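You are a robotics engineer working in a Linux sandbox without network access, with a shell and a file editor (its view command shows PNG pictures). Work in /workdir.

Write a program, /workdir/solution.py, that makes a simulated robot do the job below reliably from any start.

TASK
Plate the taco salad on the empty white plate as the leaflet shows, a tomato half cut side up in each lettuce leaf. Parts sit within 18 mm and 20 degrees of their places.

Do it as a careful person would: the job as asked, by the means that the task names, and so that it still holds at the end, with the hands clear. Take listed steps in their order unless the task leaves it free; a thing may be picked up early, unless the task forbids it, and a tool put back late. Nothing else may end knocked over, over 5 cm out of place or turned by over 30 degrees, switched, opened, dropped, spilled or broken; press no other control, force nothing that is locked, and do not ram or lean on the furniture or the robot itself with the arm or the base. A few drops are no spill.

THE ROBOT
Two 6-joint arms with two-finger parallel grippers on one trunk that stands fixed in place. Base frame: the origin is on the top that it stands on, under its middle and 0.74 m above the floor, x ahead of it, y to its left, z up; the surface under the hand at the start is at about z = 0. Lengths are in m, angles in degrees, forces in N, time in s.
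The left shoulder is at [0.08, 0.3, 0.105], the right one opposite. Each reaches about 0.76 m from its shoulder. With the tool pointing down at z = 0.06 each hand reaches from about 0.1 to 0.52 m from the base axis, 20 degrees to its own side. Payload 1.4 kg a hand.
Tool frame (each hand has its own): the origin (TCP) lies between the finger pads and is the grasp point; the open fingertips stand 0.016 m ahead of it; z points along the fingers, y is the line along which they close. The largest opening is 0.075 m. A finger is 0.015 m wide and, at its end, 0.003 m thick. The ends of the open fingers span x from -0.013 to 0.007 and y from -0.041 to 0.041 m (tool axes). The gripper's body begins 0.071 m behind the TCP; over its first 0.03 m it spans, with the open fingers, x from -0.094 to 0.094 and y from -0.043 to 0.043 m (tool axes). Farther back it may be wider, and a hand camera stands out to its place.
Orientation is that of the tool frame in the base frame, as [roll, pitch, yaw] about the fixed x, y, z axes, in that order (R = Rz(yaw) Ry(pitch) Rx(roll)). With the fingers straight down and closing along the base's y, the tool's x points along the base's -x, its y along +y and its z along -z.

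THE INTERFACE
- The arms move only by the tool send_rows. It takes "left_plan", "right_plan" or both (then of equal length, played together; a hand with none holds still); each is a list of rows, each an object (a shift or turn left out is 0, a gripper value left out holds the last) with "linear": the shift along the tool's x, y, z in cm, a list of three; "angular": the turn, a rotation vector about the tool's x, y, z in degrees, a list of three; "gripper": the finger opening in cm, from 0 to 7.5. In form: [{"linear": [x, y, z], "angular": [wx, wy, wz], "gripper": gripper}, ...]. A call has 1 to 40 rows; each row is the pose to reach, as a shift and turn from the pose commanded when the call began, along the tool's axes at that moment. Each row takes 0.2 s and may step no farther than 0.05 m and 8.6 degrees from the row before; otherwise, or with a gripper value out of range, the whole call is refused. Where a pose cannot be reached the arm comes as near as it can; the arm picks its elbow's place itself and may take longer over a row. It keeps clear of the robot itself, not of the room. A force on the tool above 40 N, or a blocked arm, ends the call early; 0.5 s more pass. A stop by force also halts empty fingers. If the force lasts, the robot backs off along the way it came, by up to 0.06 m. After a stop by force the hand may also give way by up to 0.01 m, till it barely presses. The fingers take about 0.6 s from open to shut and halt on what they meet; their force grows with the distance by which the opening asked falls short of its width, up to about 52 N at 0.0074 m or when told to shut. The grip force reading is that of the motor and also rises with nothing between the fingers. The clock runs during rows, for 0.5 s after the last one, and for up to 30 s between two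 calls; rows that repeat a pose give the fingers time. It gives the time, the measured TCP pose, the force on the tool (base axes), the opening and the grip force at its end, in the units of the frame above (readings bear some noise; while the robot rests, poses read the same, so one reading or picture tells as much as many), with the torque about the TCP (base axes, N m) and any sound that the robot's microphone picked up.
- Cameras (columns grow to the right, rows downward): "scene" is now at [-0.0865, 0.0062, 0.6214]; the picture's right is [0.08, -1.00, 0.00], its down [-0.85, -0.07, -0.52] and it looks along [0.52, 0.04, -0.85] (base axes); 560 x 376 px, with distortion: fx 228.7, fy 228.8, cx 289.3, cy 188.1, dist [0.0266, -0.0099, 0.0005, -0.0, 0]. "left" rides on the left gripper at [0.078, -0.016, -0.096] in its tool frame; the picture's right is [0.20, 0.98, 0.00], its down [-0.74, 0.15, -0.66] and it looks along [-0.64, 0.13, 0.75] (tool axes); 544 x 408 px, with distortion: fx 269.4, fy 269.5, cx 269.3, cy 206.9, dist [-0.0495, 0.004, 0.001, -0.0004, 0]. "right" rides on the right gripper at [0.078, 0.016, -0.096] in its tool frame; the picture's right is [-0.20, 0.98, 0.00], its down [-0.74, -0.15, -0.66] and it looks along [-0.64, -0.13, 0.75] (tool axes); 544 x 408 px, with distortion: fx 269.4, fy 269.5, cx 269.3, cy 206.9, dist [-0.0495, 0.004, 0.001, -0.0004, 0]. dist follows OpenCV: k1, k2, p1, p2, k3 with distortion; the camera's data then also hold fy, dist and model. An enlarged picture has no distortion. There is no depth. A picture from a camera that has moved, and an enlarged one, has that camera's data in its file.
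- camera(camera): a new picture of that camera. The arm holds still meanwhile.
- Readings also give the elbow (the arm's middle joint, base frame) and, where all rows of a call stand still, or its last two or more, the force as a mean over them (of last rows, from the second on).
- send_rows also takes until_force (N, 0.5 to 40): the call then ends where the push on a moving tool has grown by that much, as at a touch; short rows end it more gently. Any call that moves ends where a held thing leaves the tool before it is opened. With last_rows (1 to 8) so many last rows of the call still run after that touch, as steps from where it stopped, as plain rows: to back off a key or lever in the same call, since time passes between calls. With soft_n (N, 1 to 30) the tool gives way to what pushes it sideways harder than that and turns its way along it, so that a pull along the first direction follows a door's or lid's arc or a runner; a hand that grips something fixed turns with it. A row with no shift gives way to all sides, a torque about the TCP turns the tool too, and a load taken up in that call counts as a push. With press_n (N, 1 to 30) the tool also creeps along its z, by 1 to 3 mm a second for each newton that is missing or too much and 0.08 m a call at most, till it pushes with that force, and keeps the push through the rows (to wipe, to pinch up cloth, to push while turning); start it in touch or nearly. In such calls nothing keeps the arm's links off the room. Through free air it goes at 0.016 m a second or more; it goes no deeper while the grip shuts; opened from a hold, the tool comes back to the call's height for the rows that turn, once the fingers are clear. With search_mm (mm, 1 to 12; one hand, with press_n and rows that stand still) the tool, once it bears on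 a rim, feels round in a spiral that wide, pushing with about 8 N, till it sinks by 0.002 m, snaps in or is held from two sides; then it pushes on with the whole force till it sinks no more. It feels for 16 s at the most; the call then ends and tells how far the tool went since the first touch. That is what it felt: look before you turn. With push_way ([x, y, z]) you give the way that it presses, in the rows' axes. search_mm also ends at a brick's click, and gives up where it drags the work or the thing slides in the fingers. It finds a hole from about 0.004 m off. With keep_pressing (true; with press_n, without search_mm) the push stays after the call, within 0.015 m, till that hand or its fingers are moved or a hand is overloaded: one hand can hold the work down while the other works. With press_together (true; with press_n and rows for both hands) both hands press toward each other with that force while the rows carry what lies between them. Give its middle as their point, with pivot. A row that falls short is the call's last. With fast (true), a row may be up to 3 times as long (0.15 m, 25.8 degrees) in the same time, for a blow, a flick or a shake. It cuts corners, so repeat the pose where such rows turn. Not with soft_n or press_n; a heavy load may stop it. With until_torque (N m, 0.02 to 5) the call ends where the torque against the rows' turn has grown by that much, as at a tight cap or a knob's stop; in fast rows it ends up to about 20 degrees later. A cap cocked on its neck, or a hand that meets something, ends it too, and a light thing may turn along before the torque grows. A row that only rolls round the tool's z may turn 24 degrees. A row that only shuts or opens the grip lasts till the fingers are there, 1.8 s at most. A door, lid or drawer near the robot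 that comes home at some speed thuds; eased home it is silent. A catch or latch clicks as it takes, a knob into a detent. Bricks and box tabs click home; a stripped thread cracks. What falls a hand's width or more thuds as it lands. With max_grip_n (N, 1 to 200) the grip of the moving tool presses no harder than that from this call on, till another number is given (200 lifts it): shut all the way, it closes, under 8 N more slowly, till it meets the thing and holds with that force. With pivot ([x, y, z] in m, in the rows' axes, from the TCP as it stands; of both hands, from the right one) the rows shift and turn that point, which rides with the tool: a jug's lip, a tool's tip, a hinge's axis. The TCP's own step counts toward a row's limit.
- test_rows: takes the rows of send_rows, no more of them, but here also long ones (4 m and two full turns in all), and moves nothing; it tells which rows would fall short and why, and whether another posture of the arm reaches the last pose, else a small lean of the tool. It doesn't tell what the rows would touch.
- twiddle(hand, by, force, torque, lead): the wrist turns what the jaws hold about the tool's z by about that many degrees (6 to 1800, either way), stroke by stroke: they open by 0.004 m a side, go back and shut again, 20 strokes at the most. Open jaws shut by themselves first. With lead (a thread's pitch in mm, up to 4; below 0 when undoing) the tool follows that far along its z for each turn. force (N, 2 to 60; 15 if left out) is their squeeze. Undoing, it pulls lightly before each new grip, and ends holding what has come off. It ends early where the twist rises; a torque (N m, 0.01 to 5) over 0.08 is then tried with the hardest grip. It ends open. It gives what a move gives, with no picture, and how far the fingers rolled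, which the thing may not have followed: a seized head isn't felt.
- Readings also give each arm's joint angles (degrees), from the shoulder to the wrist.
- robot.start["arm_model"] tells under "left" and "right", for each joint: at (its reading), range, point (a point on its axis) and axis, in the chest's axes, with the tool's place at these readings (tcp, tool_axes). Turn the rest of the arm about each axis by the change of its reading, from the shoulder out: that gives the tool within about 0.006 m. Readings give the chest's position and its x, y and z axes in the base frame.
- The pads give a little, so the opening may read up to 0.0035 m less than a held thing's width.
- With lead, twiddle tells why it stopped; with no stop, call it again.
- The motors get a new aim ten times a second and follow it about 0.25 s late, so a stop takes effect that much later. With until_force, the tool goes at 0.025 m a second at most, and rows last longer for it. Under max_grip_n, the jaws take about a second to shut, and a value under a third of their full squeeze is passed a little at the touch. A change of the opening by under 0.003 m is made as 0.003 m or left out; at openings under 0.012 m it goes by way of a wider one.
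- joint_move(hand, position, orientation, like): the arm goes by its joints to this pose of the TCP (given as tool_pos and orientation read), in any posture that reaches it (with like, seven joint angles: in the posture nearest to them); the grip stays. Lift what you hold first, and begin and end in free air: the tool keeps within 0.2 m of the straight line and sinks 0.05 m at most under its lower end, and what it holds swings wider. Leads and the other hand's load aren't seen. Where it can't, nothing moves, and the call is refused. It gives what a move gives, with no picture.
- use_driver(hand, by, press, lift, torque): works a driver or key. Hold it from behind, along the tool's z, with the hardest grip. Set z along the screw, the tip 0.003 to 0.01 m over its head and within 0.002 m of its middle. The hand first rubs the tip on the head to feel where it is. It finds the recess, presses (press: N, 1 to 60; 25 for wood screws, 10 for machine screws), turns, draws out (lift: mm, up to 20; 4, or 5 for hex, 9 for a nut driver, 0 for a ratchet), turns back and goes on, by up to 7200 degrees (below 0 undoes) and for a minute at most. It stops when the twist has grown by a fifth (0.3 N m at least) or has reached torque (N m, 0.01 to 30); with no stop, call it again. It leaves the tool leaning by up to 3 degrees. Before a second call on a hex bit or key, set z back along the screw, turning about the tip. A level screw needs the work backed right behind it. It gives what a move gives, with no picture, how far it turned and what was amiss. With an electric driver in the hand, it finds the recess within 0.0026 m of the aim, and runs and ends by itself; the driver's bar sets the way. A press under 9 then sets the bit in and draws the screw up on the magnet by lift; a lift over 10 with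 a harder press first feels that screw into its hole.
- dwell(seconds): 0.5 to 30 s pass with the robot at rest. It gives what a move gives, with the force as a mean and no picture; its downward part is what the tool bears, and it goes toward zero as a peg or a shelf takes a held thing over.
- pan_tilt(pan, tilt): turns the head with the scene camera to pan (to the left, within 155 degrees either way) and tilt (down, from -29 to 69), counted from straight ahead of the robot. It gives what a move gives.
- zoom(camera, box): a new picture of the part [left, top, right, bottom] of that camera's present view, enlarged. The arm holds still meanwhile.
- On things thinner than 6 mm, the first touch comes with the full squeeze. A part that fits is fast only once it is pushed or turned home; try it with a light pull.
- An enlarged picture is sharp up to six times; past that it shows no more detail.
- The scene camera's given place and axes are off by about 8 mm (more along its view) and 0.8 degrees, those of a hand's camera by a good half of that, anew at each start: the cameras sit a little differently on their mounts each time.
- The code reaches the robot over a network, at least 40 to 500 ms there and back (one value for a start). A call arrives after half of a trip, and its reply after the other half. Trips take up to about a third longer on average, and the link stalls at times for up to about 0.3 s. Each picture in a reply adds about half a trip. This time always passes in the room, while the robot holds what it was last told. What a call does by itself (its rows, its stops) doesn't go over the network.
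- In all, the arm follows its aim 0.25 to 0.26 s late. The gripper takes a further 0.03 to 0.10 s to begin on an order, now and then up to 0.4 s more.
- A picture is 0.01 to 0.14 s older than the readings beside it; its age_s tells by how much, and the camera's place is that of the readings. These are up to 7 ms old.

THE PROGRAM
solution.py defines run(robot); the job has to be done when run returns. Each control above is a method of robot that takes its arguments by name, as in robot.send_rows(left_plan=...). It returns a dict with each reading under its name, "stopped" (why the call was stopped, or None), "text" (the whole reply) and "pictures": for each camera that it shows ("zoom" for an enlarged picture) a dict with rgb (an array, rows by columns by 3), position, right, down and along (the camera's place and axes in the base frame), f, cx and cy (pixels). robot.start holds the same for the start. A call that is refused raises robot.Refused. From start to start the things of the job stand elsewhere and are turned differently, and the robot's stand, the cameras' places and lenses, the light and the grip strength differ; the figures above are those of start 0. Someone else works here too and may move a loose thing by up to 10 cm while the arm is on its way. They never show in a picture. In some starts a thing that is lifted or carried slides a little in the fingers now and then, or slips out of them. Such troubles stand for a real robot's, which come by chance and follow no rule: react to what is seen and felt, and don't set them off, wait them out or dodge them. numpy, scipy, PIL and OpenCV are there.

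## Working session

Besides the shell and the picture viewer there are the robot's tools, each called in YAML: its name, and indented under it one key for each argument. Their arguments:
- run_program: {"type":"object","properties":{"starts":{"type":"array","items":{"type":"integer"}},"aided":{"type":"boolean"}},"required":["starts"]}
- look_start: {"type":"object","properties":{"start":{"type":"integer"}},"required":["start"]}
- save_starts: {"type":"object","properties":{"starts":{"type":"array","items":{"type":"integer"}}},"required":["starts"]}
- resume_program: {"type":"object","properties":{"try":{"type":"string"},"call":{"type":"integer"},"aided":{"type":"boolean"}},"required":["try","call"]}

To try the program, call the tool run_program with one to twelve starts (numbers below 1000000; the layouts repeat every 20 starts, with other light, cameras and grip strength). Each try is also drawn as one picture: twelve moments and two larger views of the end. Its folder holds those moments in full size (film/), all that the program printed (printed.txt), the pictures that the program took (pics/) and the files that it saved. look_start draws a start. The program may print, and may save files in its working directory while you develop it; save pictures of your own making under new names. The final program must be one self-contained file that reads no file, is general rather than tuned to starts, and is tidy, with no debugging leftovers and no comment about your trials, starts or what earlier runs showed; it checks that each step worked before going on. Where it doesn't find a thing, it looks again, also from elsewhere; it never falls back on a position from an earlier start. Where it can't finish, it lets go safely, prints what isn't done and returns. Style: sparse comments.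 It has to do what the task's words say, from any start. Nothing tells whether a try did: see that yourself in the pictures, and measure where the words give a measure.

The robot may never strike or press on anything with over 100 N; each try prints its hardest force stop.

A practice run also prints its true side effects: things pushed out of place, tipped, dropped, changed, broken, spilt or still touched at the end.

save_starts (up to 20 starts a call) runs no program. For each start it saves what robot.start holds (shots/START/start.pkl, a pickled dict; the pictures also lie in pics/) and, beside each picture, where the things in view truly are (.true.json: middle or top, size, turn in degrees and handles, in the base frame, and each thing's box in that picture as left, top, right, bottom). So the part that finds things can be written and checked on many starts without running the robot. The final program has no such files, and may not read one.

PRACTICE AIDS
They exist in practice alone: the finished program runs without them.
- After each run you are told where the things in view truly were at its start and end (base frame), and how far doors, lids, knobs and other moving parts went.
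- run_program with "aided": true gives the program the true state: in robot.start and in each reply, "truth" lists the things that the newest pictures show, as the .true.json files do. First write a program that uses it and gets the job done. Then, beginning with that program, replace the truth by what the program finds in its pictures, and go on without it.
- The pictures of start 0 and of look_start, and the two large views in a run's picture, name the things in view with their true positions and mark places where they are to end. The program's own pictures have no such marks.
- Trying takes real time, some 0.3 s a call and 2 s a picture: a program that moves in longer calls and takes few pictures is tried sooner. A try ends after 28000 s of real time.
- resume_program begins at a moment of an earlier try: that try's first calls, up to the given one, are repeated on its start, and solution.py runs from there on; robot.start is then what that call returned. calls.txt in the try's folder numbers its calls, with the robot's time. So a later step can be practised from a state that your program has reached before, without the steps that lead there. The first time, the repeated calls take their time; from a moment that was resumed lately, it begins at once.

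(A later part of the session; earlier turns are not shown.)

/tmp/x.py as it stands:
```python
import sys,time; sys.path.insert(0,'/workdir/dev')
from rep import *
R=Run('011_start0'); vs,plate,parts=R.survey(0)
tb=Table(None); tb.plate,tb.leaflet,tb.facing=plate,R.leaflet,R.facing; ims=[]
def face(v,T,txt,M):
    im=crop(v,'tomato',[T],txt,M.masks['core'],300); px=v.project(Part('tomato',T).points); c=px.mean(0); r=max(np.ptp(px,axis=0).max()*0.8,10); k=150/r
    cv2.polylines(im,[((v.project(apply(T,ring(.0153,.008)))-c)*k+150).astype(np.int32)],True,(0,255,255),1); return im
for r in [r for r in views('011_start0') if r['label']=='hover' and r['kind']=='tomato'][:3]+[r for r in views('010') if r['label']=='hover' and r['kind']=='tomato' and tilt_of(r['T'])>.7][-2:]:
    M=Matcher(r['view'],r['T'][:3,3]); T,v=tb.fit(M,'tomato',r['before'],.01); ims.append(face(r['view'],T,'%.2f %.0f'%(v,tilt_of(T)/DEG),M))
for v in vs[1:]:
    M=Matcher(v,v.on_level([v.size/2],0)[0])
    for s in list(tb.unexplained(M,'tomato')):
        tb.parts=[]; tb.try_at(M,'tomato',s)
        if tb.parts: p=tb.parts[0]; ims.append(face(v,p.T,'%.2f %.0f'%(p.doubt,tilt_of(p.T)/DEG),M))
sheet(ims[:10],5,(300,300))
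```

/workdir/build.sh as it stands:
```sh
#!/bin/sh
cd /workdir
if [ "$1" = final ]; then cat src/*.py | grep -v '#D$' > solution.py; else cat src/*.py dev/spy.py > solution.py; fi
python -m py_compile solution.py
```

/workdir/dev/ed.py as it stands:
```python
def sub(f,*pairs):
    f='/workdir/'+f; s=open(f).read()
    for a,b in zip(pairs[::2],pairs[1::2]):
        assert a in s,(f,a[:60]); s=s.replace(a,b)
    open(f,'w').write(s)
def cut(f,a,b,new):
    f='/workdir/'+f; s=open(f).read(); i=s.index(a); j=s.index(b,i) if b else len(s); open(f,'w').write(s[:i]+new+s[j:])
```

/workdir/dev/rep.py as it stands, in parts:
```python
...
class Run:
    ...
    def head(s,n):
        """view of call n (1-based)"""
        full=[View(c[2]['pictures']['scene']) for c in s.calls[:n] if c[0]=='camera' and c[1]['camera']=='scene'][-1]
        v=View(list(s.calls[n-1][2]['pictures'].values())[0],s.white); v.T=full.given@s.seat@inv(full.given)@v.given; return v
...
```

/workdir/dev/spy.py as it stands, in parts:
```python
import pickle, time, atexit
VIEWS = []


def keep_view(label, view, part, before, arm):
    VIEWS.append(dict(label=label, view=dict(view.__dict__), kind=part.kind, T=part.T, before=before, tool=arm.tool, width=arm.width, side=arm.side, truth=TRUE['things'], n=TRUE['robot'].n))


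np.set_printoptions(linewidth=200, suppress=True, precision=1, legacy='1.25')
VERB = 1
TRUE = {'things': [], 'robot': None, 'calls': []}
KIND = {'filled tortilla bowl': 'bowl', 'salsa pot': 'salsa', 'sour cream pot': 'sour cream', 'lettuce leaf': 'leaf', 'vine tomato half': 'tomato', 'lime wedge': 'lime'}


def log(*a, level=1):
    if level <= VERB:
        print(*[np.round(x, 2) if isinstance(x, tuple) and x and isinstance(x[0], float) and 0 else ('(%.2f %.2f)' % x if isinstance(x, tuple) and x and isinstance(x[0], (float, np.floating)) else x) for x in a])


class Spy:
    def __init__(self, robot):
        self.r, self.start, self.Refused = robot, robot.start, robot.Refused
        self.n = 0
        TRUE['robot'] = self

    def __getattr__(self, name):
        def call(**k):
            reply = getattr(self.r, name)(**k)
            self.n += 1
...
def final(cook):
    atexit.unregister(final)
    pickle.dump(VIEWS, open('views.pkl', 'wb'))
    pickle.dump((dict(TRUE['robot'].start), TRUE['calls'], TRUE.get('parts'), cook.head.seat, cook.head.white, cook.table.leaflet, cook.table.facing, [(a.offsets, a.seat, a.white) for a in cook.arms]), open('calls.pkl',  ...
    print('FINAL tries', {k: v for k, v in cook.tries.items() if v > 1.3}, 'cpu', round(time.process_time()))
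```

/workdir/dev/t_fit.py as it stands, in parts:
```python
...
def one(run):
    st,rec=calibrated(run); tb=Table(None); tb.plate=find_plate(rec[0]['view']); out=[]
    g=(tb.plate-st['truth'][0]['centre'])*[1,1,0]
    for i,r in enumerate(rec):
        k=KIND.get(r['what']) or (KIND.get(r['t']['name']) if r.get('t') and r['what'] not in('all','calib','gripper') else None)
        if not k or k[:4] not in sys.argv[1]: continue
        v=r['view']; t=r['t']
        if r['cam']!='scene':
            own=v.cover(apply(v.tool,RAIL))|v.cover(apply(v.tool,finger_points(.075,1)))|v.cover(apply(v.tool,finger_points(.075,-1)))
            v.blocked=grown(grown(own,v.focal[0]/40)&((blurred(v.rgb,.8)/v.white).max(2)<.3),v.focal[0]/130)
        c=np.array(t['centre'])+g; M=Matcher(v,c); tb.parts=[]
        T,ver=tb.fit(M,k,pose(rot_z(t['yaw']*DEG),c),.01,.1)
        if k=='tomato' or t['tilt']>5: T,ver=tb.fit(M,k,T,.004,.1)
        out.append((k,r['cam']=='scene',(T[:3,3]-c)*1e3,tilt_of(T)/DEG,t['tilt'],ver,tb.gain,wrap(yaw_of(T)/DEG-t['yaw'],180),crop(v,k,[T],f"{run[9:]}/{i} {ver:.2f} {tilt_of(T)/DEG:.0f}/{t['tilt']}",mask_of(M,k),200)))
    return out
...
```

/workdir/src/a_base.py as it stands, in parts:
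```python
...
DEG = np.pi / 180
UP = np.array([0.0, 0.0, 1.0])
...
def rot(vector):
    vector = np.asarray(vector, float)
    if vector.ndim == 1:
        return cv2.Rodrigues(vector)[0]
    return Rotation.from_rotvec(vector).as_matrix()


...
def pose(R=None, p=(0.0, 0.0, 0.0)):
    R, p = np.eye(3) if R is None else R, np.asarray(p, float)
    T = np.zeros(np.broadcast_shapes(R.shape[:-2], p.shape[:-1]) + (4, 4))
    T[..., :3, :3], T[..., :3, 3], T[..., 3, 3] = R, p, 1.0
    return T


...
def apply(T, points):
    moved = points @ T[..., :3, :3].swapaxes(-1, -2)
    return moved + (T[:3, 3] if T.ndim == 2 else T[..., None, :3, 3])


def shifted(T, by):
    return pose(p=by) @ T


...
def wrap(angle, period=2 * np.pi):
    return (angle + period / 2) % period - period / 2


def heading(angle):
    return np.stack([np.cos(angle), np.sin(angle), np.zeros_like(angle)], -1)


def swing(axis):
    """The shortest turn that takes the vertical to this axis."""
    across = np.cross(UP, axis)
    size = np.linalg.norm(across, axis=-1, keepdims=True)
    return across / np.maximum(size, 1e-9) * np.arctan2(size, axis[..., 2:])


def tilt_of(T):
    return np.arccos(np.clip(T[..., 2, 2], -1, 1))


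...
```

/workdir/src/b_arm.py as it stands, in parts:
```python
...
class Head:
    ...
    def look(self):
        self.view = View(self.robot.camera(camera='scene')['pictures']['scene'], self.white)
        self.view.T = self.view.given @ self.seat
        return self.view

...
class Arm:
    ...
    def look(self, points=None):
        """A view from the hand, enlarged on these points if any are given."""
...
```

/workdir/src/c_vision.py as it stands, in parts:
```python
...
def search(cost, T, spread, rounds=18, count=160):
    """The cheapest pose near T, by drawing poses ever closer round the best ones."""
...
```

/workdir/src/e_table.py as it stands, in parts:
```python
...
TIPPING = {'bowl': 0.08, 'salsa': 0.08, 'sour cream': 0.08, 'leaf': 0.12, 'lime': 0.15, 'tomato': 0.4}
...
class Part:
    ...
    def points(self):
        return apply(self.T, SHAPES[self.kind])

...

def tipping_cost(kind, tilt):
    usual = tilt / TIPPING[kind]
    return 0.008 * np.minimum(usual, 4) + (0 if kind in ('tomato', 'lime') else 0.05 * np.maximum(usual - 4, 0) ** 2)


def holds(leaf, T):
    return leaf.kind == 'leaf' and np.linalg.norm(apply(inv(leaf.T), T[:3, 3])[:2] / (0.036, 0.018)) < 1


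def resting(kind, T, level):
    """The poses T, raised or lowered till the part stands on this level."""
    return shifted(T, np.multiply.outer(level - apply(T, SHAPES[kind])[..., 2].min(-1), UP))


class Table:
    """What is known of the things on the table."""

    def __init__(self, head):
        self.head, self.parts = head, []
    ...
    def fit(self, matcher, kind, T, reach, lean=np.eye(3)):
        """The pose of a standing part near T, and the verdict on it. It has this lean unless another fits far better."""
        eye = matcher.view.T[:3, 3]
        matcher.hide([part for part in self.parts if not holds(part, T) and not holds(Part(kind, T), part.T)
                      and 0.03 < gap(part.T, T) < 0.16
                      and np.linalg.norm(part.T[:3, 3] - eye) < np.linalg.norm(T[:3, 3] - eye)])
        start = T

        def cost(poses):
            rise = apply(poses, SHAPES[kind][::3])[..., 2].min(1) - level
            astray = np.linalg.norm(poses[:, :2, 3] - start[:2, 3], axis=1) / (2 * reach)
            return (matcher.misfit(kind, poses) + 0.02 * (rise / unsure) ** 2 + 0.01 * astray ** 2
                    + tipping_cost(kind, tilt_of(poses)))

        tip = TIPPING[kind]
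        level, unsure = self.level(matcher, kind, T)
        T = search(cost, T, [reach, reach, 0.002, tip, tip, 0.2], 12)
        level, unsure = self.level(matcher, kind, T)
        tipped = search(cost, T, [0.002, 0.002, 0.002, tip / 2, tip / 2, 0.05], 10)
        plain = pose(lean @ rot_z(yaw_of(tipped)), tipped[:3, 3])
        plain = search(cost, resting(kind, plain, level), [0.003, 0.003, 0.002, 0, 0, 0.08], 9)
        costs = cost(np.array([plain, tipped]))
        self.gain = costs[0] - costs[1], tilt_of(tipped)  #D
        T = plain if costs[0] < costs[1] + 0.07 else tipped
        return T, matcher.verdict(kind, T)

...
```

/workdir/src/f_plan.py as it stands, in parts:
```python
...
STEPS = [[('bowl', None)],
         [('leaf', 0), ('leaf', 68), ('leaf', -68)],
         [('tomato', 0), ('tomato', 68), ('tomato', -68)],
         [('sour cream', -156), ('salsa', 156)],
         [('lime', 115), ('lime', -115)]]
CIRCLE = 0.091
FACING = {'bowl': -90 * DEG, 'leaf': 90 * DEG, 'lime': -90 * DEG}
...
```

View /tmp/b.png

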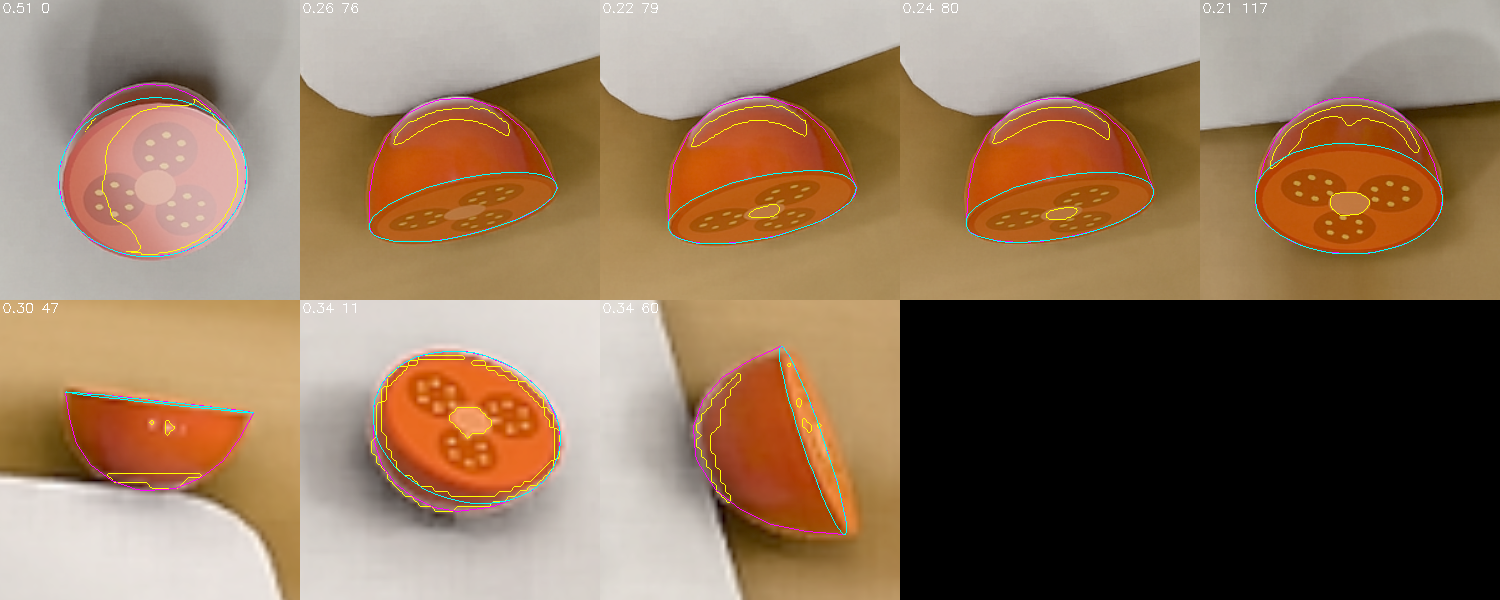

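```bash
cd /workdir/dev; cat > /tmp/e.py <<'E'
import sys; sys.path.insert(0,'/workdir/dev')
from ed import *
cut('src/e_table.py',"def tipping_cost(","def holds(",'''def tipping_cost(kind, tilt):
    usual = tilt / TIPPING[kind]
    if kind == 'tomato':
        return np.interp(tilt / DEG, (0, 58, 75, 160, 175), (0, 0.02, 0.15, 0.15, 0.06))
    return 0.008 * np.minimum(usual, 4) + (0 if kind == 'lime' else 0.05 * np.maximum(usual - 4, 0) ** 2)


def mirrored(T, eye):
    """The other pose of a tomato half that has the same outline: its cut face turned toward the eye, or away."""
    face = apply(T, 0.008 * UP)
    sight = (face - eye) / np.linalg.norm(face - eye)
    axis = T[:3, 2] - 2 * (T[:3, 2] @ sight) * sight
    other = pose(rot(swing(axis)), face - 0.008 * axis)
    rise = Part('tomato', other).points[:, 2].min() - Part('tomato', T).points[:, 2].min()
    return shifted(other, -rise * sight / sight[2])


''')
sub('src/e_table.py',"""        tipped = search(cost, T, [0.002, 0.002, 0.002, tip / 2, tip / 2, 0.05], 10)
""","""        guesses = [T, mirrored(T, eye)] if kind == 'tomato' and tilt_of(T) > 0.4 else [T]
        fits = np.array([search(cost, guess, [0.002, 0.002, 0.002, tip / 2, tip / 2, 0.05], 10) for guess in guesses])
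        tipped = fits[cost(fits).argmin()]
""")
sub('dev/t_fit.py',",.01,.1)",",.006)",",.004,.1)",",.004)","        v=r['view']; t=r['t']\n","        v=r['view']; t=r['t']\n        if r['cam']!='scene' and r.get('zoom'): continue\n")
E
python /tmp/e.py; python /tmp/x.py; cp /tmp/a.png /tmp/b.png; OMP_NUM_THREADS=1 OPENBLAS_NUM_THREADS=1 python t_fit.py sals,leaf,lime,toma,sour,bowl; cd ..; ./build.sh
```

```text
bowl head 10 z [-5.5 -3.5  2.7] v [56.3 65.4 76.3] yaw [-1.  0.  1.] tilts 
bowl hand 10 z [-2.6 -1.9 -0.3] v [41.5 49.9 56. ] yaw [-1.  0.  2.] tilts 0/12 0/11
salsa head 10 z [-4.4  1.5  3.7] v [23.  33.5 39.7] yaw  tilts 
salsa hand 10 z [-2.4 -1.5  0.8] v [28.1 35.2 35.6] yaw  tilts 
sour cream head 8 z [-4.1 -2.6  3.3] v [ 9.5 11.  11.3] yaw  tilts 
sour cream hand 8 z [-2.6 -1.   1. ] v [13.6 23.2 36.8] yaw  tilts 0/14
leaf head 30 z [-4.9  0.   1.4] v [46.  52.5 63.9] yaw [-1.  0.  1.] tilts 9/0 19/25 19/12 13/0 20/12
leaf hand 30 z [-2.5  0.2  2.6] v [ 40.6  50.7 302.5] yaw [-4.  0.  2.] tilts 18/0 19/11 0/25 19/10 13/0 18/12 13/0
lime head 20 z [0.2 0.3 0.5] v [30.4 40.7 48.1] yaw [-1. -0.  1.] tilts 
lime hand 19 z [-0.1  0.5  1.2] v [30.4 39.6 52.4] yaw [-4. -0.  2.] tilts 8/0
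tomato head 30 z [-0.9  0.9  2.4] v [25.4 31.7 34.4] yaw  tilts 59/47 10/0 10/0 11/0 11/0 0/17
tomato hand 29 z [-0.2  2.   3.5] v [12.  22.8 45.3] yaw  tilts 19/26 0/25 44/51 28/38 65/54
```

```bash
cd /workdir/dev; cat > /tmp/e.py <<'E'
import sys; sys.path.insert(0,'/workdir/dev')
from ed import *
sub('src/e_table.py',"costs[1] + 0.07 else","costs[1] + (0.11 if kind == 'leaf' else 0.07) else")
sub('dev/spy.py',"VIEWS = []\n","""VIEWS = []
import builtins
LOGF = open('log.txt', 'w')


def print(*a):
    builtins.print(*a, file=LOGF, flush=True)
    if not str(a[0]).startswith((' ', 'SURVEY', 'options', 'calibration', 'facing')) or str(a[0]).startswith(('  STOP', '  SOUND')):
        builtins.print(*a)


def score(things, facing):
    plate = np.array([t for t in things if t['name'] == 'serving plate'][0]['centre'])
    out = []
    for step in STEPS:
        for kind, b in step:
            a = facing + (b or 0) * DEG
            spot = plate + (b is not None) * CIRCLE * heading(np.array(a))
            c = [t for t in things if KIND.get(t['name']) == kind]
            if not c:
                out.append(kind[:3] + '?')
                continue
            t = min(c, key=lambda t: np.linalg.norm((t['centre'] - spot)[:2]))
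            turn = wrap(t['yaw'] - (a + FACING[kind]) / DEG, 180 if kind == 'leaf' else 360) if kind in FACING else None
            out.append(f"{kind[:3]}{np.linalg.norm((t['centre'] - spot)[:2]) * 1e3:.0f}" + (f"/{turn:.0f}" if turn is not None else '') + (f"t{t['tilt']}" if t.get('tilt', 0) > 3 else ''))
    return ' '.join(out)
""","    print('FINAL tries', {k: v for k, v in cook.tries.items() if v > 1.3}, 'cpu', round(time.process_time()))",
"""    print('FINAL tries', {k: round(v, 1) for k, v in cook.tries.items() if v > 1.3}, 'cpu', round(time.process_time()))
    if TRUE['things'] and cook.table.facing is not None:
        cook.head.look()
        print('SCORE', score(TRUE['things'], round(cook.table.facing / (15 * DEG)) * 15 * DEG))""")
E
python /tmp/e.py; cd ..; ./build.sh
```

```text
(no output)
```

run_program:
  starts: [1,7,14]
  aided: true

```text
start 1: the program ran to its end; ended at 510 s after 301 calls; force stops 0; side effects: none; picture: runs/012_start1/film.png
truly, at the start (base frame, m): serving plate middle [0.36, 0.0, 0.012], turned -90.0 degrees; filled tortilla bowl middle [0.417, 0.368, 0.034], turned -163.0 degrees; salsa pot middle [0.209, 0.302, 0.02], turned -145.0 degrees; sour cream pot middle [0.304, 0.259, 0.022], turned 75.0 degrees; lettuce leaf middle [0.2, -0.22, 0.014], turned -49.0 degrees; vine tomato half middle [0.459, -0.405, 0.015], turned 155.0 degrees; lettuce leaf middle [0.35, -0.24, 0.018], turned -91.0 degrees; vine tomato half middle [0.398, -0.381, 0.015], turned -166.0 degrees; lettuce leaf middle [0.487, -0.32, 0.015], turned -81.0 degrees; vine tomato half middle [0.365, -0.325, 0.015], turned -90.0 degrees; lime wedge middle [0.311, -0.355, 0.019], turned -90.0 degrees; lime wedge middle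 [0.256, -0.355, 0.019], turned -84.0 degrees; prep board middle [0.349, 0.278, 0.004], turned -88.0 degrees; prep board middle [0.35, -0.295, 0.004], turned -90.0 degrees; checked tea towel middle [0.367, 0.535, 0.024], its own corners [[0.404, 0.484, 0.001], [0.246, 0.552, 0.001], [0.293, 0.468, 0.001], [0.553, 0.599, 0.001]], 17% lying open; plating leaflet middle [0.629, -0.004, 0.133], turned -92.0 degrees
truly, at the end (base frame, m): serving plate middle [0.36, 0.0, 0.012], turned -90.0 degrees; filled tortilla bowl middle [0.358, -0.001, 0.033], turned -91.0 degrees; salsa pot middle [0.276, 0.032, 0.021], turned 104.0 degrees; sour cream pot middle [0.275, -0.04, 0.021], turned -155.0 degrees; lettuce leaf middle [0.388, 0.091, 0.017], turned -23.0 degrees; vine tomato half middle [0.391, 0.093, 0.017], turned 162.0 degrees; lettuce leaf middle [0.401, -0.084, 0.017], turned -157.0 degrees; vine tomato half middle [0.453, 0.005, 0.017], turned -156.0 degrees; lettuce leaf middle [0.451, 0.006, 0.017], turned -88.0 degrees; vine tomato half middle [0.402, -0.087, 0.017], turned 61.0 degrees; lime wedge middle [0.321, 0.083, 0.018], turned 25.0 degrees; lime wedge middle [0.322, -0.083, 0.018], turned 158.0 degrees; checked tea towel middle [0.367, 0.535, 0.024], its own corners [[0.404, 0.484, 0.001], [0.246, 0.552, 0.001], [0.293, 0.468, 0.001], [0.553, 0.599, 0.001]], 17% lying open; prep board middle [0.349, -0.296, 0.004], turned -89.0 degrees
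The taco salad is plated.
FINAL tries {} cpu 41
SCORE bow2/-1 lea6/2 lea9/-1 lea7/1 tom5 tom9 tom8 sou4 sal5 lim1/0 lim1/3

start 7: the program ran to its end; ended at 903 s after 411 calls; force stops 1, the hardest at 40 N; side effects: none; picture: runs/012_start7/film.png
truly, at the start (base frame, m): serving plate middle [0.341, 0.055, 0.012], turned -85.0 degrees; filled tortilla bowl middle [0.444, 0.404, 0.034], turned 55.0 degrees; salsa pot middle [0.171, 0.352, 0.015], turned -179.0 degrees; sour cream pot middle [0.246, 0.298, 0.022], turned 31.0 degrees; lettuce leaf middle [0.201, -0.167, 0.014], turned 138.0 degrees; vine tomato half middle [0.488, -0.364, 0.008], turned 77.0 degrees; lettuce leaf middle [0.312, -0.183, 0.018], turned 140.0 degrees; vine tomato half middle [0.378, -0.326, 0.015], turned 93.0 degrees; lettuce leaf middle [0.474, -0.245, 0.018], turned -156.0 degrees; vine tomato half middle [0.367, -0.273, 0.015], turned -90.0 degrees; lime wedge middle [0.313, -0.303, 0.019], turned -90.0 degrees; lime wedge middle [0.258, -0.303, 0.019], turned -84.0 degrees; prep board middle [0.36, 0.329, 0.004], turned -91.0 degrees; prep board middle [0.351, -0.243, 0.004], turned -90.0 degrees; checked tea towel middle [0.367, 0.585, 0.024], its own corners [[0.404, 0.534, 0.001], [0.246, 0.602, 0.001], [0.293, 0.518, 0.001], [0.553, 0.649, 0.001]], 17% lying open; plating leaflet middle [0.627, 0.04, 0.133], turned -93.0 degrees
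truly, at the end (base frame, m): serving plate middle [0.341, 0.055, 0.012], turned -85.0 degrees; filled tortilla bowl middle [0.339, 0.056, 0.033], turned -89.0 degrees; salsa pot middle [0.254, 0.089, 0.021], turned 53.0 degrees; sour cream pot middle [0.257, 0.021, 0.021], turned -83.0 degrees; lettuce leaf middle [0.421, 0.064, 0.017], turned 84.0 degrees; vine tomato half middle [0.366, 0.144, 0.017], turned 114.0 degrees; lettuce leaf middle [0.383, -0.023, 0.017], turned 24.0 degrees; vine tomato half middle [0.419, 0.065, 0.017], turned 37.0 degrees; lettuce leaf middle [0.369, 0.142, 0.017], turned 160.0 degrees; vine tomato half middle [0.384, -0.021, 0.017], turned -48.0 degrees; lime wedge middle [0.3, 0.134, 0.018], turned 25.0 degrees; lime wedge middle [0.302, -0.025, 0.018], turned 155.0 degrees; checked tea towel middle [0.367, 0.585, 0.024], its own corners [[0.404, 0.534, 0.001], [0.246, 0.602, 0.001], [0.293, 0.518, 0.001], [0.553, 0.649, 0.001]], 17% lying open; prep board middle [0.352, -0.242, 0.004], turned -90.0 degrees; prep board middle [0.36, 0.329, 0.004], turned -91.0 degrees
truly, parts that move: light switch rocker turns from -7 (shut) to 7 (open) degrees: 7 at the start, 7 to 7 on the way, 7 at the end
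the plate is not where it was; looking again
the tomato is not where it was; looking again
the plate is not where it was; looking again
the plate is not where it was; looking again
the plate is not where it was; looking again
the plate is not where it was; looking again
  STOP 302 stopped in row 4 (right hand): the force on the tool passed its limit at 40 N (the readings are from after the stop); the commanded pose is now the measured one
The taco salad is plated.
FINAL tries {('leaf', 0): 2.0, ('tomato', 0): 2.4, ('tomato', 68): 4.0} cpu 55
SCORE bow2/1 lea14/-6 lea7/2 lea10/2 tom16 tom10 tom12 sou3 sal5 lim4/0 lim3/0

start 14: the program ran to its end; ended at 1499 s after 1196 calls; force stops 1, the hardest at 59 N; side effects: taco leaf1 broken; picture: runs/012_start14/film.png
truly, at the start (base frame, m): serving plate middle [0.39, 0.113, 0.012], turned -138.0 degrees; filled tortilla bowl middle [0.66, 0.354, 0.034], turned -158.0 degrees; salsa pot middle [0.406, 0.377, 0.015], turned 48.0 degrees; sour cream pot middle [0.537, 0.289, 0.022], turned -126.0 degrees; lettuce leaf middle [0.169, 0.037, 0.018], turned 164.0 degrees; vine tomato half middle [0.044, -0.144, 0.01], turned -50.0 degrees; lettuce leaf middle [0.194, -0.087, 0.018], turned 135.0 degrees; vine tomato half middle [0.201, -0.277, 0.01], turned -179.0 degrees; lettuce leaf middle [0.296, -0.136, 0.018], turned -23.0 degrees; vine tomato half middle [0.17, -0.134, 0.015], turned -135.0 degrees; lime wedge middle [0.11, -0.117, 0.019], turned -135.0 degrees; lime wedge middle [0.072, -0.078, 0.019], turned -129.0 degrees; prep board middle [0.606, 0.291, 0.004], turned -142.0 degrees; prep board middle [0.18, -0.103, 0.004], turned -135.0 degrees; plating leaflet middle [0.584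, -0.093, 0.133], turned -135.0 degrees; checked tea towel middle [0.78, 0.472, 0.024], its own corners [[0.769, 0.411, 0.001], [0.706, 0.57, 0.001], [0.679, 0.478, 0.001], [0.956, 0.386, 0.001]], 17% lying open
truly, at the end (base frame, m): serving plate middle [0.359, 0.167, 0.012], turned -138.0 degrees; filled tortilla bowl middle [0.356, 0.165, 0.033], turned -136.0 degrees; salsa pot middle [0.406, 0.377, 0.015], turned 48.0 degrees; sour cream pot middle [0.537, 0.289, 0.022], turned -126.0 degrees; lettuce leaf middle [0.445, 0.2, 0.017], turned 111.0 degrees; vine tomato half middle [0.044, -0.145, 0.009], turned -50.0 degrees; lettuce leaf middle [0.423, 0.101, 0.017], turned 46.0 degrees; vine tomato half middle [0.421, 0.101, 0.017], turned -143.0 degrees; lettuce leaf middle [0.319, 0.08, 0.017], turned -25.0 degrees; lime wedge middle [0.112, -0.115, 0.019], turned -136.0 degrees; lime wedge middle [0.118, 0.012, 0.019], turned -6.0 degrees; prep board middle [0.18, -0.102, 0.004], turned -135.0 degrees
P 642 stopped in row 6 (right hand): the arm was blocked; the commanded pose is now the measured one
  STOP 688 stopped in row 5 (right hand): the arm was blocked; the commanded pose is now the measured one
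the sour cream is not where it was; looking again
the sour cream is not where it was; looking again
the sour cream is not where it was; looking again
the sour cream is not where it was; looking again
the sour cream is not where it was; looking again
  STOP 824 stopped in row 5 (right hand): the arm was blocked (forearm on something outside); the commanded pose is now the measured one
  STOP 870 stopped in row 5 (right hand): the arm was blocked; the commanded pose is now the measured one
  STOP 878 stopped in row 8 (right hand): the arm was blocked; the commanded pose is now the measured one
  STOP 880 stopped in row 3 (right hand): the arm was blocked; the commanded pose is now the measured one
  STOP 921 stopped in row 8 (right hand): the arm was blocked; the commanded pose is now the measured one
  STOP 923 stopped in row 3 (right hand): the arm was blocked; the commanded pose is now the measured one
  STOP 939 stopped in row 14 (right hand): the arm was blocked (hand on the other arm); the commanded pose is now the measured one
the arm was stopped with the lime
the arm was stopped with the lime; looking again
  STOP 985 stopped in row 18 (right hand): the arm was blocked; the commanded pose is now the measured one
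  STOP 987 stopped in row 3 (right hand): the arm was blocked; the commanded pose is now the measured one
  STOP 1058 stopped in row 5 (right hand): the arm was blocked; the commanded pose is now the measured one
  STOP 1096 stopped in row 5 (right hand): the arm was blocked; the commanded pose is now the measured one
  STOP 1136 stopped in row 5 (right hand): the arm was blocked; the commanded pose is now the measured one
  STOP 1174 stopped in row 6 (right hand): the arm was blocked (forearm on something outside); the commanded pose is now the measured one
Not done: leaf at -68 degrees, tomato at 68 degrees, tomato at -68 degrees, sour cream at -156 degrees, salsa at 156 degrees, lime at 115 degrees, lime at -115 degrees
FINAL tries {('bowl', None): 6.0, ('leaf', 68): 5.0, ('leaf', -68): 5.0, ('tomato', 0): 5.8, ('tomato', 68): 6.0, ('tomato', -68): 5.0, ('sour cream', -156): 5.2, ('salsa', 156): 6, ('lime', 115): 6, ('lime', -115): 6.2} cpu 265
SCORE bow4/-1 lea2/1 lea3/-2 lea5/-2 tom3 tom104 tom5t10 sou278 sal148 lim363/14 lim199/-116
```

```bash
cd /workdir/runs/012_start7; grep -v -E '^  (shut|set down|in hand|miss)' log.txt | cut -c1-140 | sed -n '1,85p' | grep -v -E '^options' | cut -d'|' -f1 | head -75
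```

```text
calibration [(array([ 1.8, -1. ,  0.7, -2.2, -2.3,  0.1]), array([-7.2, -1.9,  4.4])), (array([-2.1,  1.3, -0.4,  4.7,  1.6, -1.6]), array([
facing 0.12490129168602435 -1.4 plate [338.9  47.    0. ]
SURVEY 34 11  worst leaf 0.73 
  hover bowl True (0.35 0.89) shift [18.4 -1.9 -2.1] z 1.9 tilt 0 
  rim 58 72 [-0.7  3.9 -1.7]
  rim 79 77 [-0.2  4.9 -2.7]
  put (0.26 0.96) [-1.5 -1.  -0.5] yaw -2 tilt 0 
SURVEY 56 11  worst leaf 0.61 bow2/3
  hover leaf True (0.50 1.00) shift [-11.6  -4.3   1.2] z 8.9 tilt 0 
  rim 53 53 [ 0.1 -0.4 -0.5]
  rim 68 68 [-1.4  0.3 -0.3]
  put (0.62 1.00) [ 0.4 -1.   2. ] yaw -2 tilt 0 
SURVEY 77 11  worst leaf 0.67 bow2/2 lea3/7
  hover leaf True (0.39 1.00) shift [-11.6   3.9   2.6] z 4.3 tilt 10 
  rim 8 52 [-0.2  0.3 11.5]
the plate is not where it was; looking again
SURVEY 97 11  worst leaf 0.68 bow2/2 lea2/7
  hover leaf True (0.69 0.93) shift [-6.3  0.9  1.2] z 0.8 tilt 13 
  rim 37 49 [ 1.   2.9 -4.9]
  rim 59 60 [-2.7  5.6 -0.8]
  put (0.60 1.00) [-1.1  8.9  2.1] yaw -3 tilt 0 
SURVEY 118 11  worst leaf 0.67 bow2/3 lea5/4 lea2/7
  hover leaf True (0.50 1.00) shift [-13.2  -9.4  -1.7] z 7.4 tilt 0 
  rim 52 57 [ 0.3 -1.1 -2. ]
  rim 40 63 [-8.3 -3.7 -0.3]
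  put (0.58 1.00) [-7.  -2.3  2.2] yaw 44 tilt 0 
SURVEY 140 11  worst leaf 0.69 bow2/3 lea5/4 lea2/7
  hover leaf True (0.44 1.00) shift [-0.8  4.1  0.7] z 0.8 tilt 0 
  rim 48 50 [-2.6  4.1 -2.2]
  rim 62 64 [-1.7  4.3 -1.9]
  put (0.52 1.00) [-0.2  6.9  1.4] yaw -3 tilt 0 
SURVEY 162 11  worst leaf 0.8 bow1/4 lea5/4 lea4/8 lea3/7
  hover tomato True (0.14 1.00) shift [-15.3  -6.6   0.7] z 8.3 tilt 0 
  rim 50 51 [-0.2  0.3  0.4]
  rim 64 64 [-0.9  0.6 -0.1]
  put (0.11 1.00) [ 2.2  2.6 -1.1] yaw 10 tilt 0 
SURVEY 183 11  worst leaf 0.88 bow2/4 lea5/4 lea4/6 lea6/9 tom2/3
  hover tomato False (0.94 0.01) shift [0. 0. 0.] z 9.2 tilt 0 
the tomato is not where it was; looking again
SURVEY 191 11  worst leaf 0.88 bow2/4 lea5/4 lea4/8 lea6/9 tom2/3
  hover tomato True (0.15 1.00) shift [-18.5  -7.9  -0.6] z 8.5 tilt 0 
  rim 4 50 [ -0.7   0.1 -11.6]
the plate is not where it was; looking again
SURVEY 211 11  worst leaf 0.9 bow2/5 lea6/3 lea4/4 lea6/9 tom2/3
  hover tomato True (0.13 1.00) shift [-19.5  -6.8   0.6] z 8.3 tilt 0 
  rim 9 23 [-41.7  -0.1  -0.1]
  rim 59 57 [-4.5 -2.9 -1.5]
  put (0.22 0.11) [-0.2 -1.  -0. ] yaw 0 tilt 0 
SURVEY 232 11  worst leaf 0.9 bow1/5 lea6/4 lea4/4 lea6/9 tom1/3 tom2/3
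  hover tomato True (0.07 1.00) shift [-20.1 -10.2  -2.6] z -0.7 tilt 0 
  rim 0 50 [0. 0. 0.]
the plate is not where it was; looking again
SURVEY 252 11  worst leaf 0.92 bow2/5 lea6/4 lea4/4 lea6/9 tom1/4 tom2/3
  hover tomato True (0.07 1.00) shift [-19.7 -10.8  -3.2] z -0.9 tilt 0 
  rim 0 52 [0. 0. 0.]
the plate is not where it was; looking again
SURVEY 272 11  worst leaf 0.88 bow1/5 lea6/5 lea4/4 lea6/9 tom1/2 tom2/3
  hover tomato True (0.06 1.00) shift [-19.6 -10.9  -2.9] z -0.5 tilt 0 
  rim 0 43 [0. 0. 0.]
the plate is not where it was; looking again
SURVEY 292 11  worst leaf 0.9 bow1/4 lea6/4 lea4/6 lea6/9 tom1/2 tom2/3
  hover tomato True (0.07 1.00) shift [-20.7 -11.2  -2.9] z -0.5 tilt 0 
  rim 49 48 [ -7.  -12.9  -5.2]
  STOP 302 stopped in row 4 (right hand): the force on the tool passed its limit at 40 N (the readings are from after the stop); the command
  rim 60 57 [-6.6 -8.8 -4.3]
  put (0.73 0.04) [ -9.6 -13.1   0. ] yaw -15 tilt 0 
  lost tomato [360.4 123.4  17.4] (0.94 0.00)
SURVEY 316 11  worst leaf 0.88 bow1/5 lea6/4 lea4/5 lea6/9 tom1/2 tom2/3 tom2/3
  hover sour cream True (0.22 1.00) shift [ 6.8 -0.9  1.3] z 4.3 tilt 0 
  rim 44 52 [-1.3 -5.7 -0.5]
```

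```bash
cd /workdir/runs/012_start14; grep -v -E '^  (set down|in hand|miss|rim)' log.txt | cut -c1-125 | cut -d'|' -f1 | sed 's/; the commanded.*//; s/stopped in row//' | head -88
```

```text
  STOP 2  6 (right hand): the arm was blocked (forearm on something outside)
  STOP 35  18 (right hand): the arm was blocked
calibration [(array([ 0.3,  0.4, -0. ,  0.8,  2.6,  1.4]), array([-2.9, -1.6,  1.5])), (array([ 0.2,  0.6,  0. , -0. , -0.1, 
facing -45.33346494441863 -45.8 plate [356.3 168.3   0. ]
  STOP 39  4 (right hand): the arm was blocked
SURVEY 52 11  worst leaf 0.84 
options [(6.5, None, 'l', False), (1002.9, None, 'r', False)]
  hover bowl True (0.44 1.00) shift [-5.5  2.2  4.8] z 6.5 tilt 0 
  shut 0.0041 19.3 tilt 20 opening 27
  put (0.36 1.00) [ 4.6 12.2  1.4] yaw 0 tilt 0 
  STOP 69  3 (right hand): the arm was blocked
SURVEY 75 11  worst leaf 0.55 bow8/3
options [(0.5, None, 'l', False), (1.5, None, 'r', False)]
  hover bowl True (0.22 0.95) shift [-0.5  2.1  0.8] z 7.1 tilt 0 
  shut 0.0046 11.4 tilt 10 opening 27
  put (0.24 0.97) [ 0.2 -3.1  1.6] yaw -1 tilt 0 
  STOP 92  3 (right hand): the arm was blocked (forearm on something outside)
SURVEY 98 11  worst leaf 0.56 bow2/3
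options [(3.7, 68, 'l', False), (4.0, -68, 'r', False)]
  hover leaf True (0.72 1.00) shift [-2.2 -7.1  6.4] z 9.1 tilt 0 
  shut 0.0418 8.3 tilt 8 opening 68
  put (0.45 1.00) [ 3.1 -1.3  0.8] yaw -2 tilt 0 
  STOP 116  4 (right hand): the arm was blocked
SURVEY 121 11  worst bowl 0.42 bow2/4 lea2/3
options [(4.8, -68, 'l', False), (4.8, -68, 'r', False)]
  hover leaf True (0.66 1.00) shift [ 3.4 -6.4  2.7] z 10.1 tilt 0 
  shut 0.0435 3.4 tilt 10 opening 68
  put (0.63 1.00) [-5.3 -3.8  2.1] yaw 0 tilt 0 
SURVEY 143 11  worst bowl 0.42 bow2/4 lea2/3 lea3/4
options [(5.4, 0, 'l', False), (6.6, 0, 'r', False)]
  hover leaf True (0.72 1.00) shift [ 0.1 -8.6  2.2] z 9.6 tilt 0 
  shut 0.0412 21.2 tilt 10 opening 61
  put (0.55 1.00) [ 1.2 -1.  -1. ] yaw 1 tilt 0 
SURVEY 164 11  worst leaf 0.64 bow1/4 lea1/6 lea2/3 lea3/4
options [(2.2, -68, 'l', False), (2.6, -68, 'r', False)]
  hover tomato True (0.19 1.00) shift [ 5.2 -5.7  0.7] z 8.1 tilt 18 
  shut 0.029 2.6 tilt 9 opening 53
  put (0.23 1.00) [-0.2  1.8 -0.7] yaw -1 tilt 0 
SURVEY 186 11  worst leaf 0.65 bow1/4 lea1/7 lea2/4 lea3/4 tom2/3
options [(3.6, 0, 'l', False), (4.3, 68, 'l', False)]
  hover tomato True (0.18 1.00) shift [ -7.  -12.2  10.5] z 10.8 tilt 9 
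the hand did not get to the tomato; looking again
SURVEY 198 11  worst leaf 0.65 bow1/4 lea1/7 lea2/3 lea3/4 tom2/3
options [(3.6, 0, 'l', False), (4.3, 68, 'l', False)]
  hover tomato True (0.50 1.00) shift [  0.6 -16.5   3. ] z 3.8 tilt 0 
the hand did not get to the tomato; looking again
SURVEY 209 11  worst leaf 0.65 bow1/4 lea1/6 lea2/3 lea3/4 tom2/3
options [(3.6, 0, 'l', False), (4.3, 68, 'l', False)]
  hover tomato False (0.94 0.00) shift [0. 0. 0.] z 0.9 tilt 0 
the tomato is not where it was; looking again
SURVEY 217 11  worst leaf 0.66 bow1/4 lea1/7 lea2/3 lea3/4 tom2/3
options [(3.9, 0, 'l', False), (4.4, 0, 'r', False)]
  hover tomato True (0.56 1.00) shift [ 4.9 -6.8  2.2] z 2.1 tilt 24 
the hand did not get to the tomato; looking again
  lost leaf [316.1  81.1  16.9] (4.09 1.00)
  lost tomato [317.1  84.2  17.3] (3.01 1.00)
  lost bowl [354.4 166.5  32.6] (1.58 1.00)
  lost leaf [421.2 102.7  16.3] (3.10 1.00)
  lost leaf [443.  201.   17.3] (2.04 1.00)
  lost salsa [403.2 374.6  18.5] (3.85 1.00)
SURVEY 239 5 ['bowl', 'salsa', 'leaf', 'tomato'] worst lime 0.41 
options []
  lost salsa [785.5 406.   22.1] (1.56 1.00)
SURVEY 255 11  worst leaf 0.65 bow1/4 lea1/6 lea2/3 lea3/4 tom2/3
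options [(4.8, 0, 'r', False), (5.2, 0, 'l', False)]
  hover tomato True (0.13 1.00) shift [ 7.7 -4.9  0.9] z 1.2 tilt 23 
the hand did not get to the tomato; looking again
SURVEY 267 11  worst leaf 0.65 bow1/4 lea1/6 lea2/3 lea2/4 tom2/3
options [(5.0, 0, 'l', False), (5.3, 0, 'r', False)]
  hover tomato False (0.52 0.03) shift [0. 0. 0.] z 0.8 tilt 0 
the tomato is not where it was; looking again
SURVEY 275 11  worst leaf 0.65 bow1/4 lea1/6 lea2/4 lea3/4 tom2/3
options [(5.2, 0, 'r', False), (5.6, 0, 'l', False)]
  hover tomato True (0.10 1.00) shift [ 1.3 -5.3  1.1] z 2.5 tilt 35 
  shut 0.0287 3.7 tilt 13 opening 53
  put (0.07 1.00) [-1.2  0.3 -0.3] yaw -79 tilt 0 
  STOP 292  16 (right hand): the force on the tool passed its limit at 59 N (the readings are from after the st
SURVEY 296 11  worst leaf 0.77 bow1/4 lea1/8 lea2/3 lea3/4 tom1/4 tom2/3
options [(6.5, 68, 'l', False), (20.1, 68, 'r', False)]
  hover tomato True (0.35 1.00) shift [ -3.7 -15.9   4.6] z 5.6 tilt 0 
the hand did not get to the tomato; looking again
  STOP 304  3 (right hand): the arm was blocked
  lost leaf [316.1  81.1  16.8] (1.36 1.00)
  lost tomato [317.1  84.1  17.4] (1.62 1.00)
SURVEY 319 9 ['leaf', 'tomato'] worst lime 1.35 bow1/7 lea1/8 lea2/3 tom1/4
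options []
  STOP 325  3 (right hand): the arm was blocked
  STOP 326  3 (right hand): the arm was blocked
```

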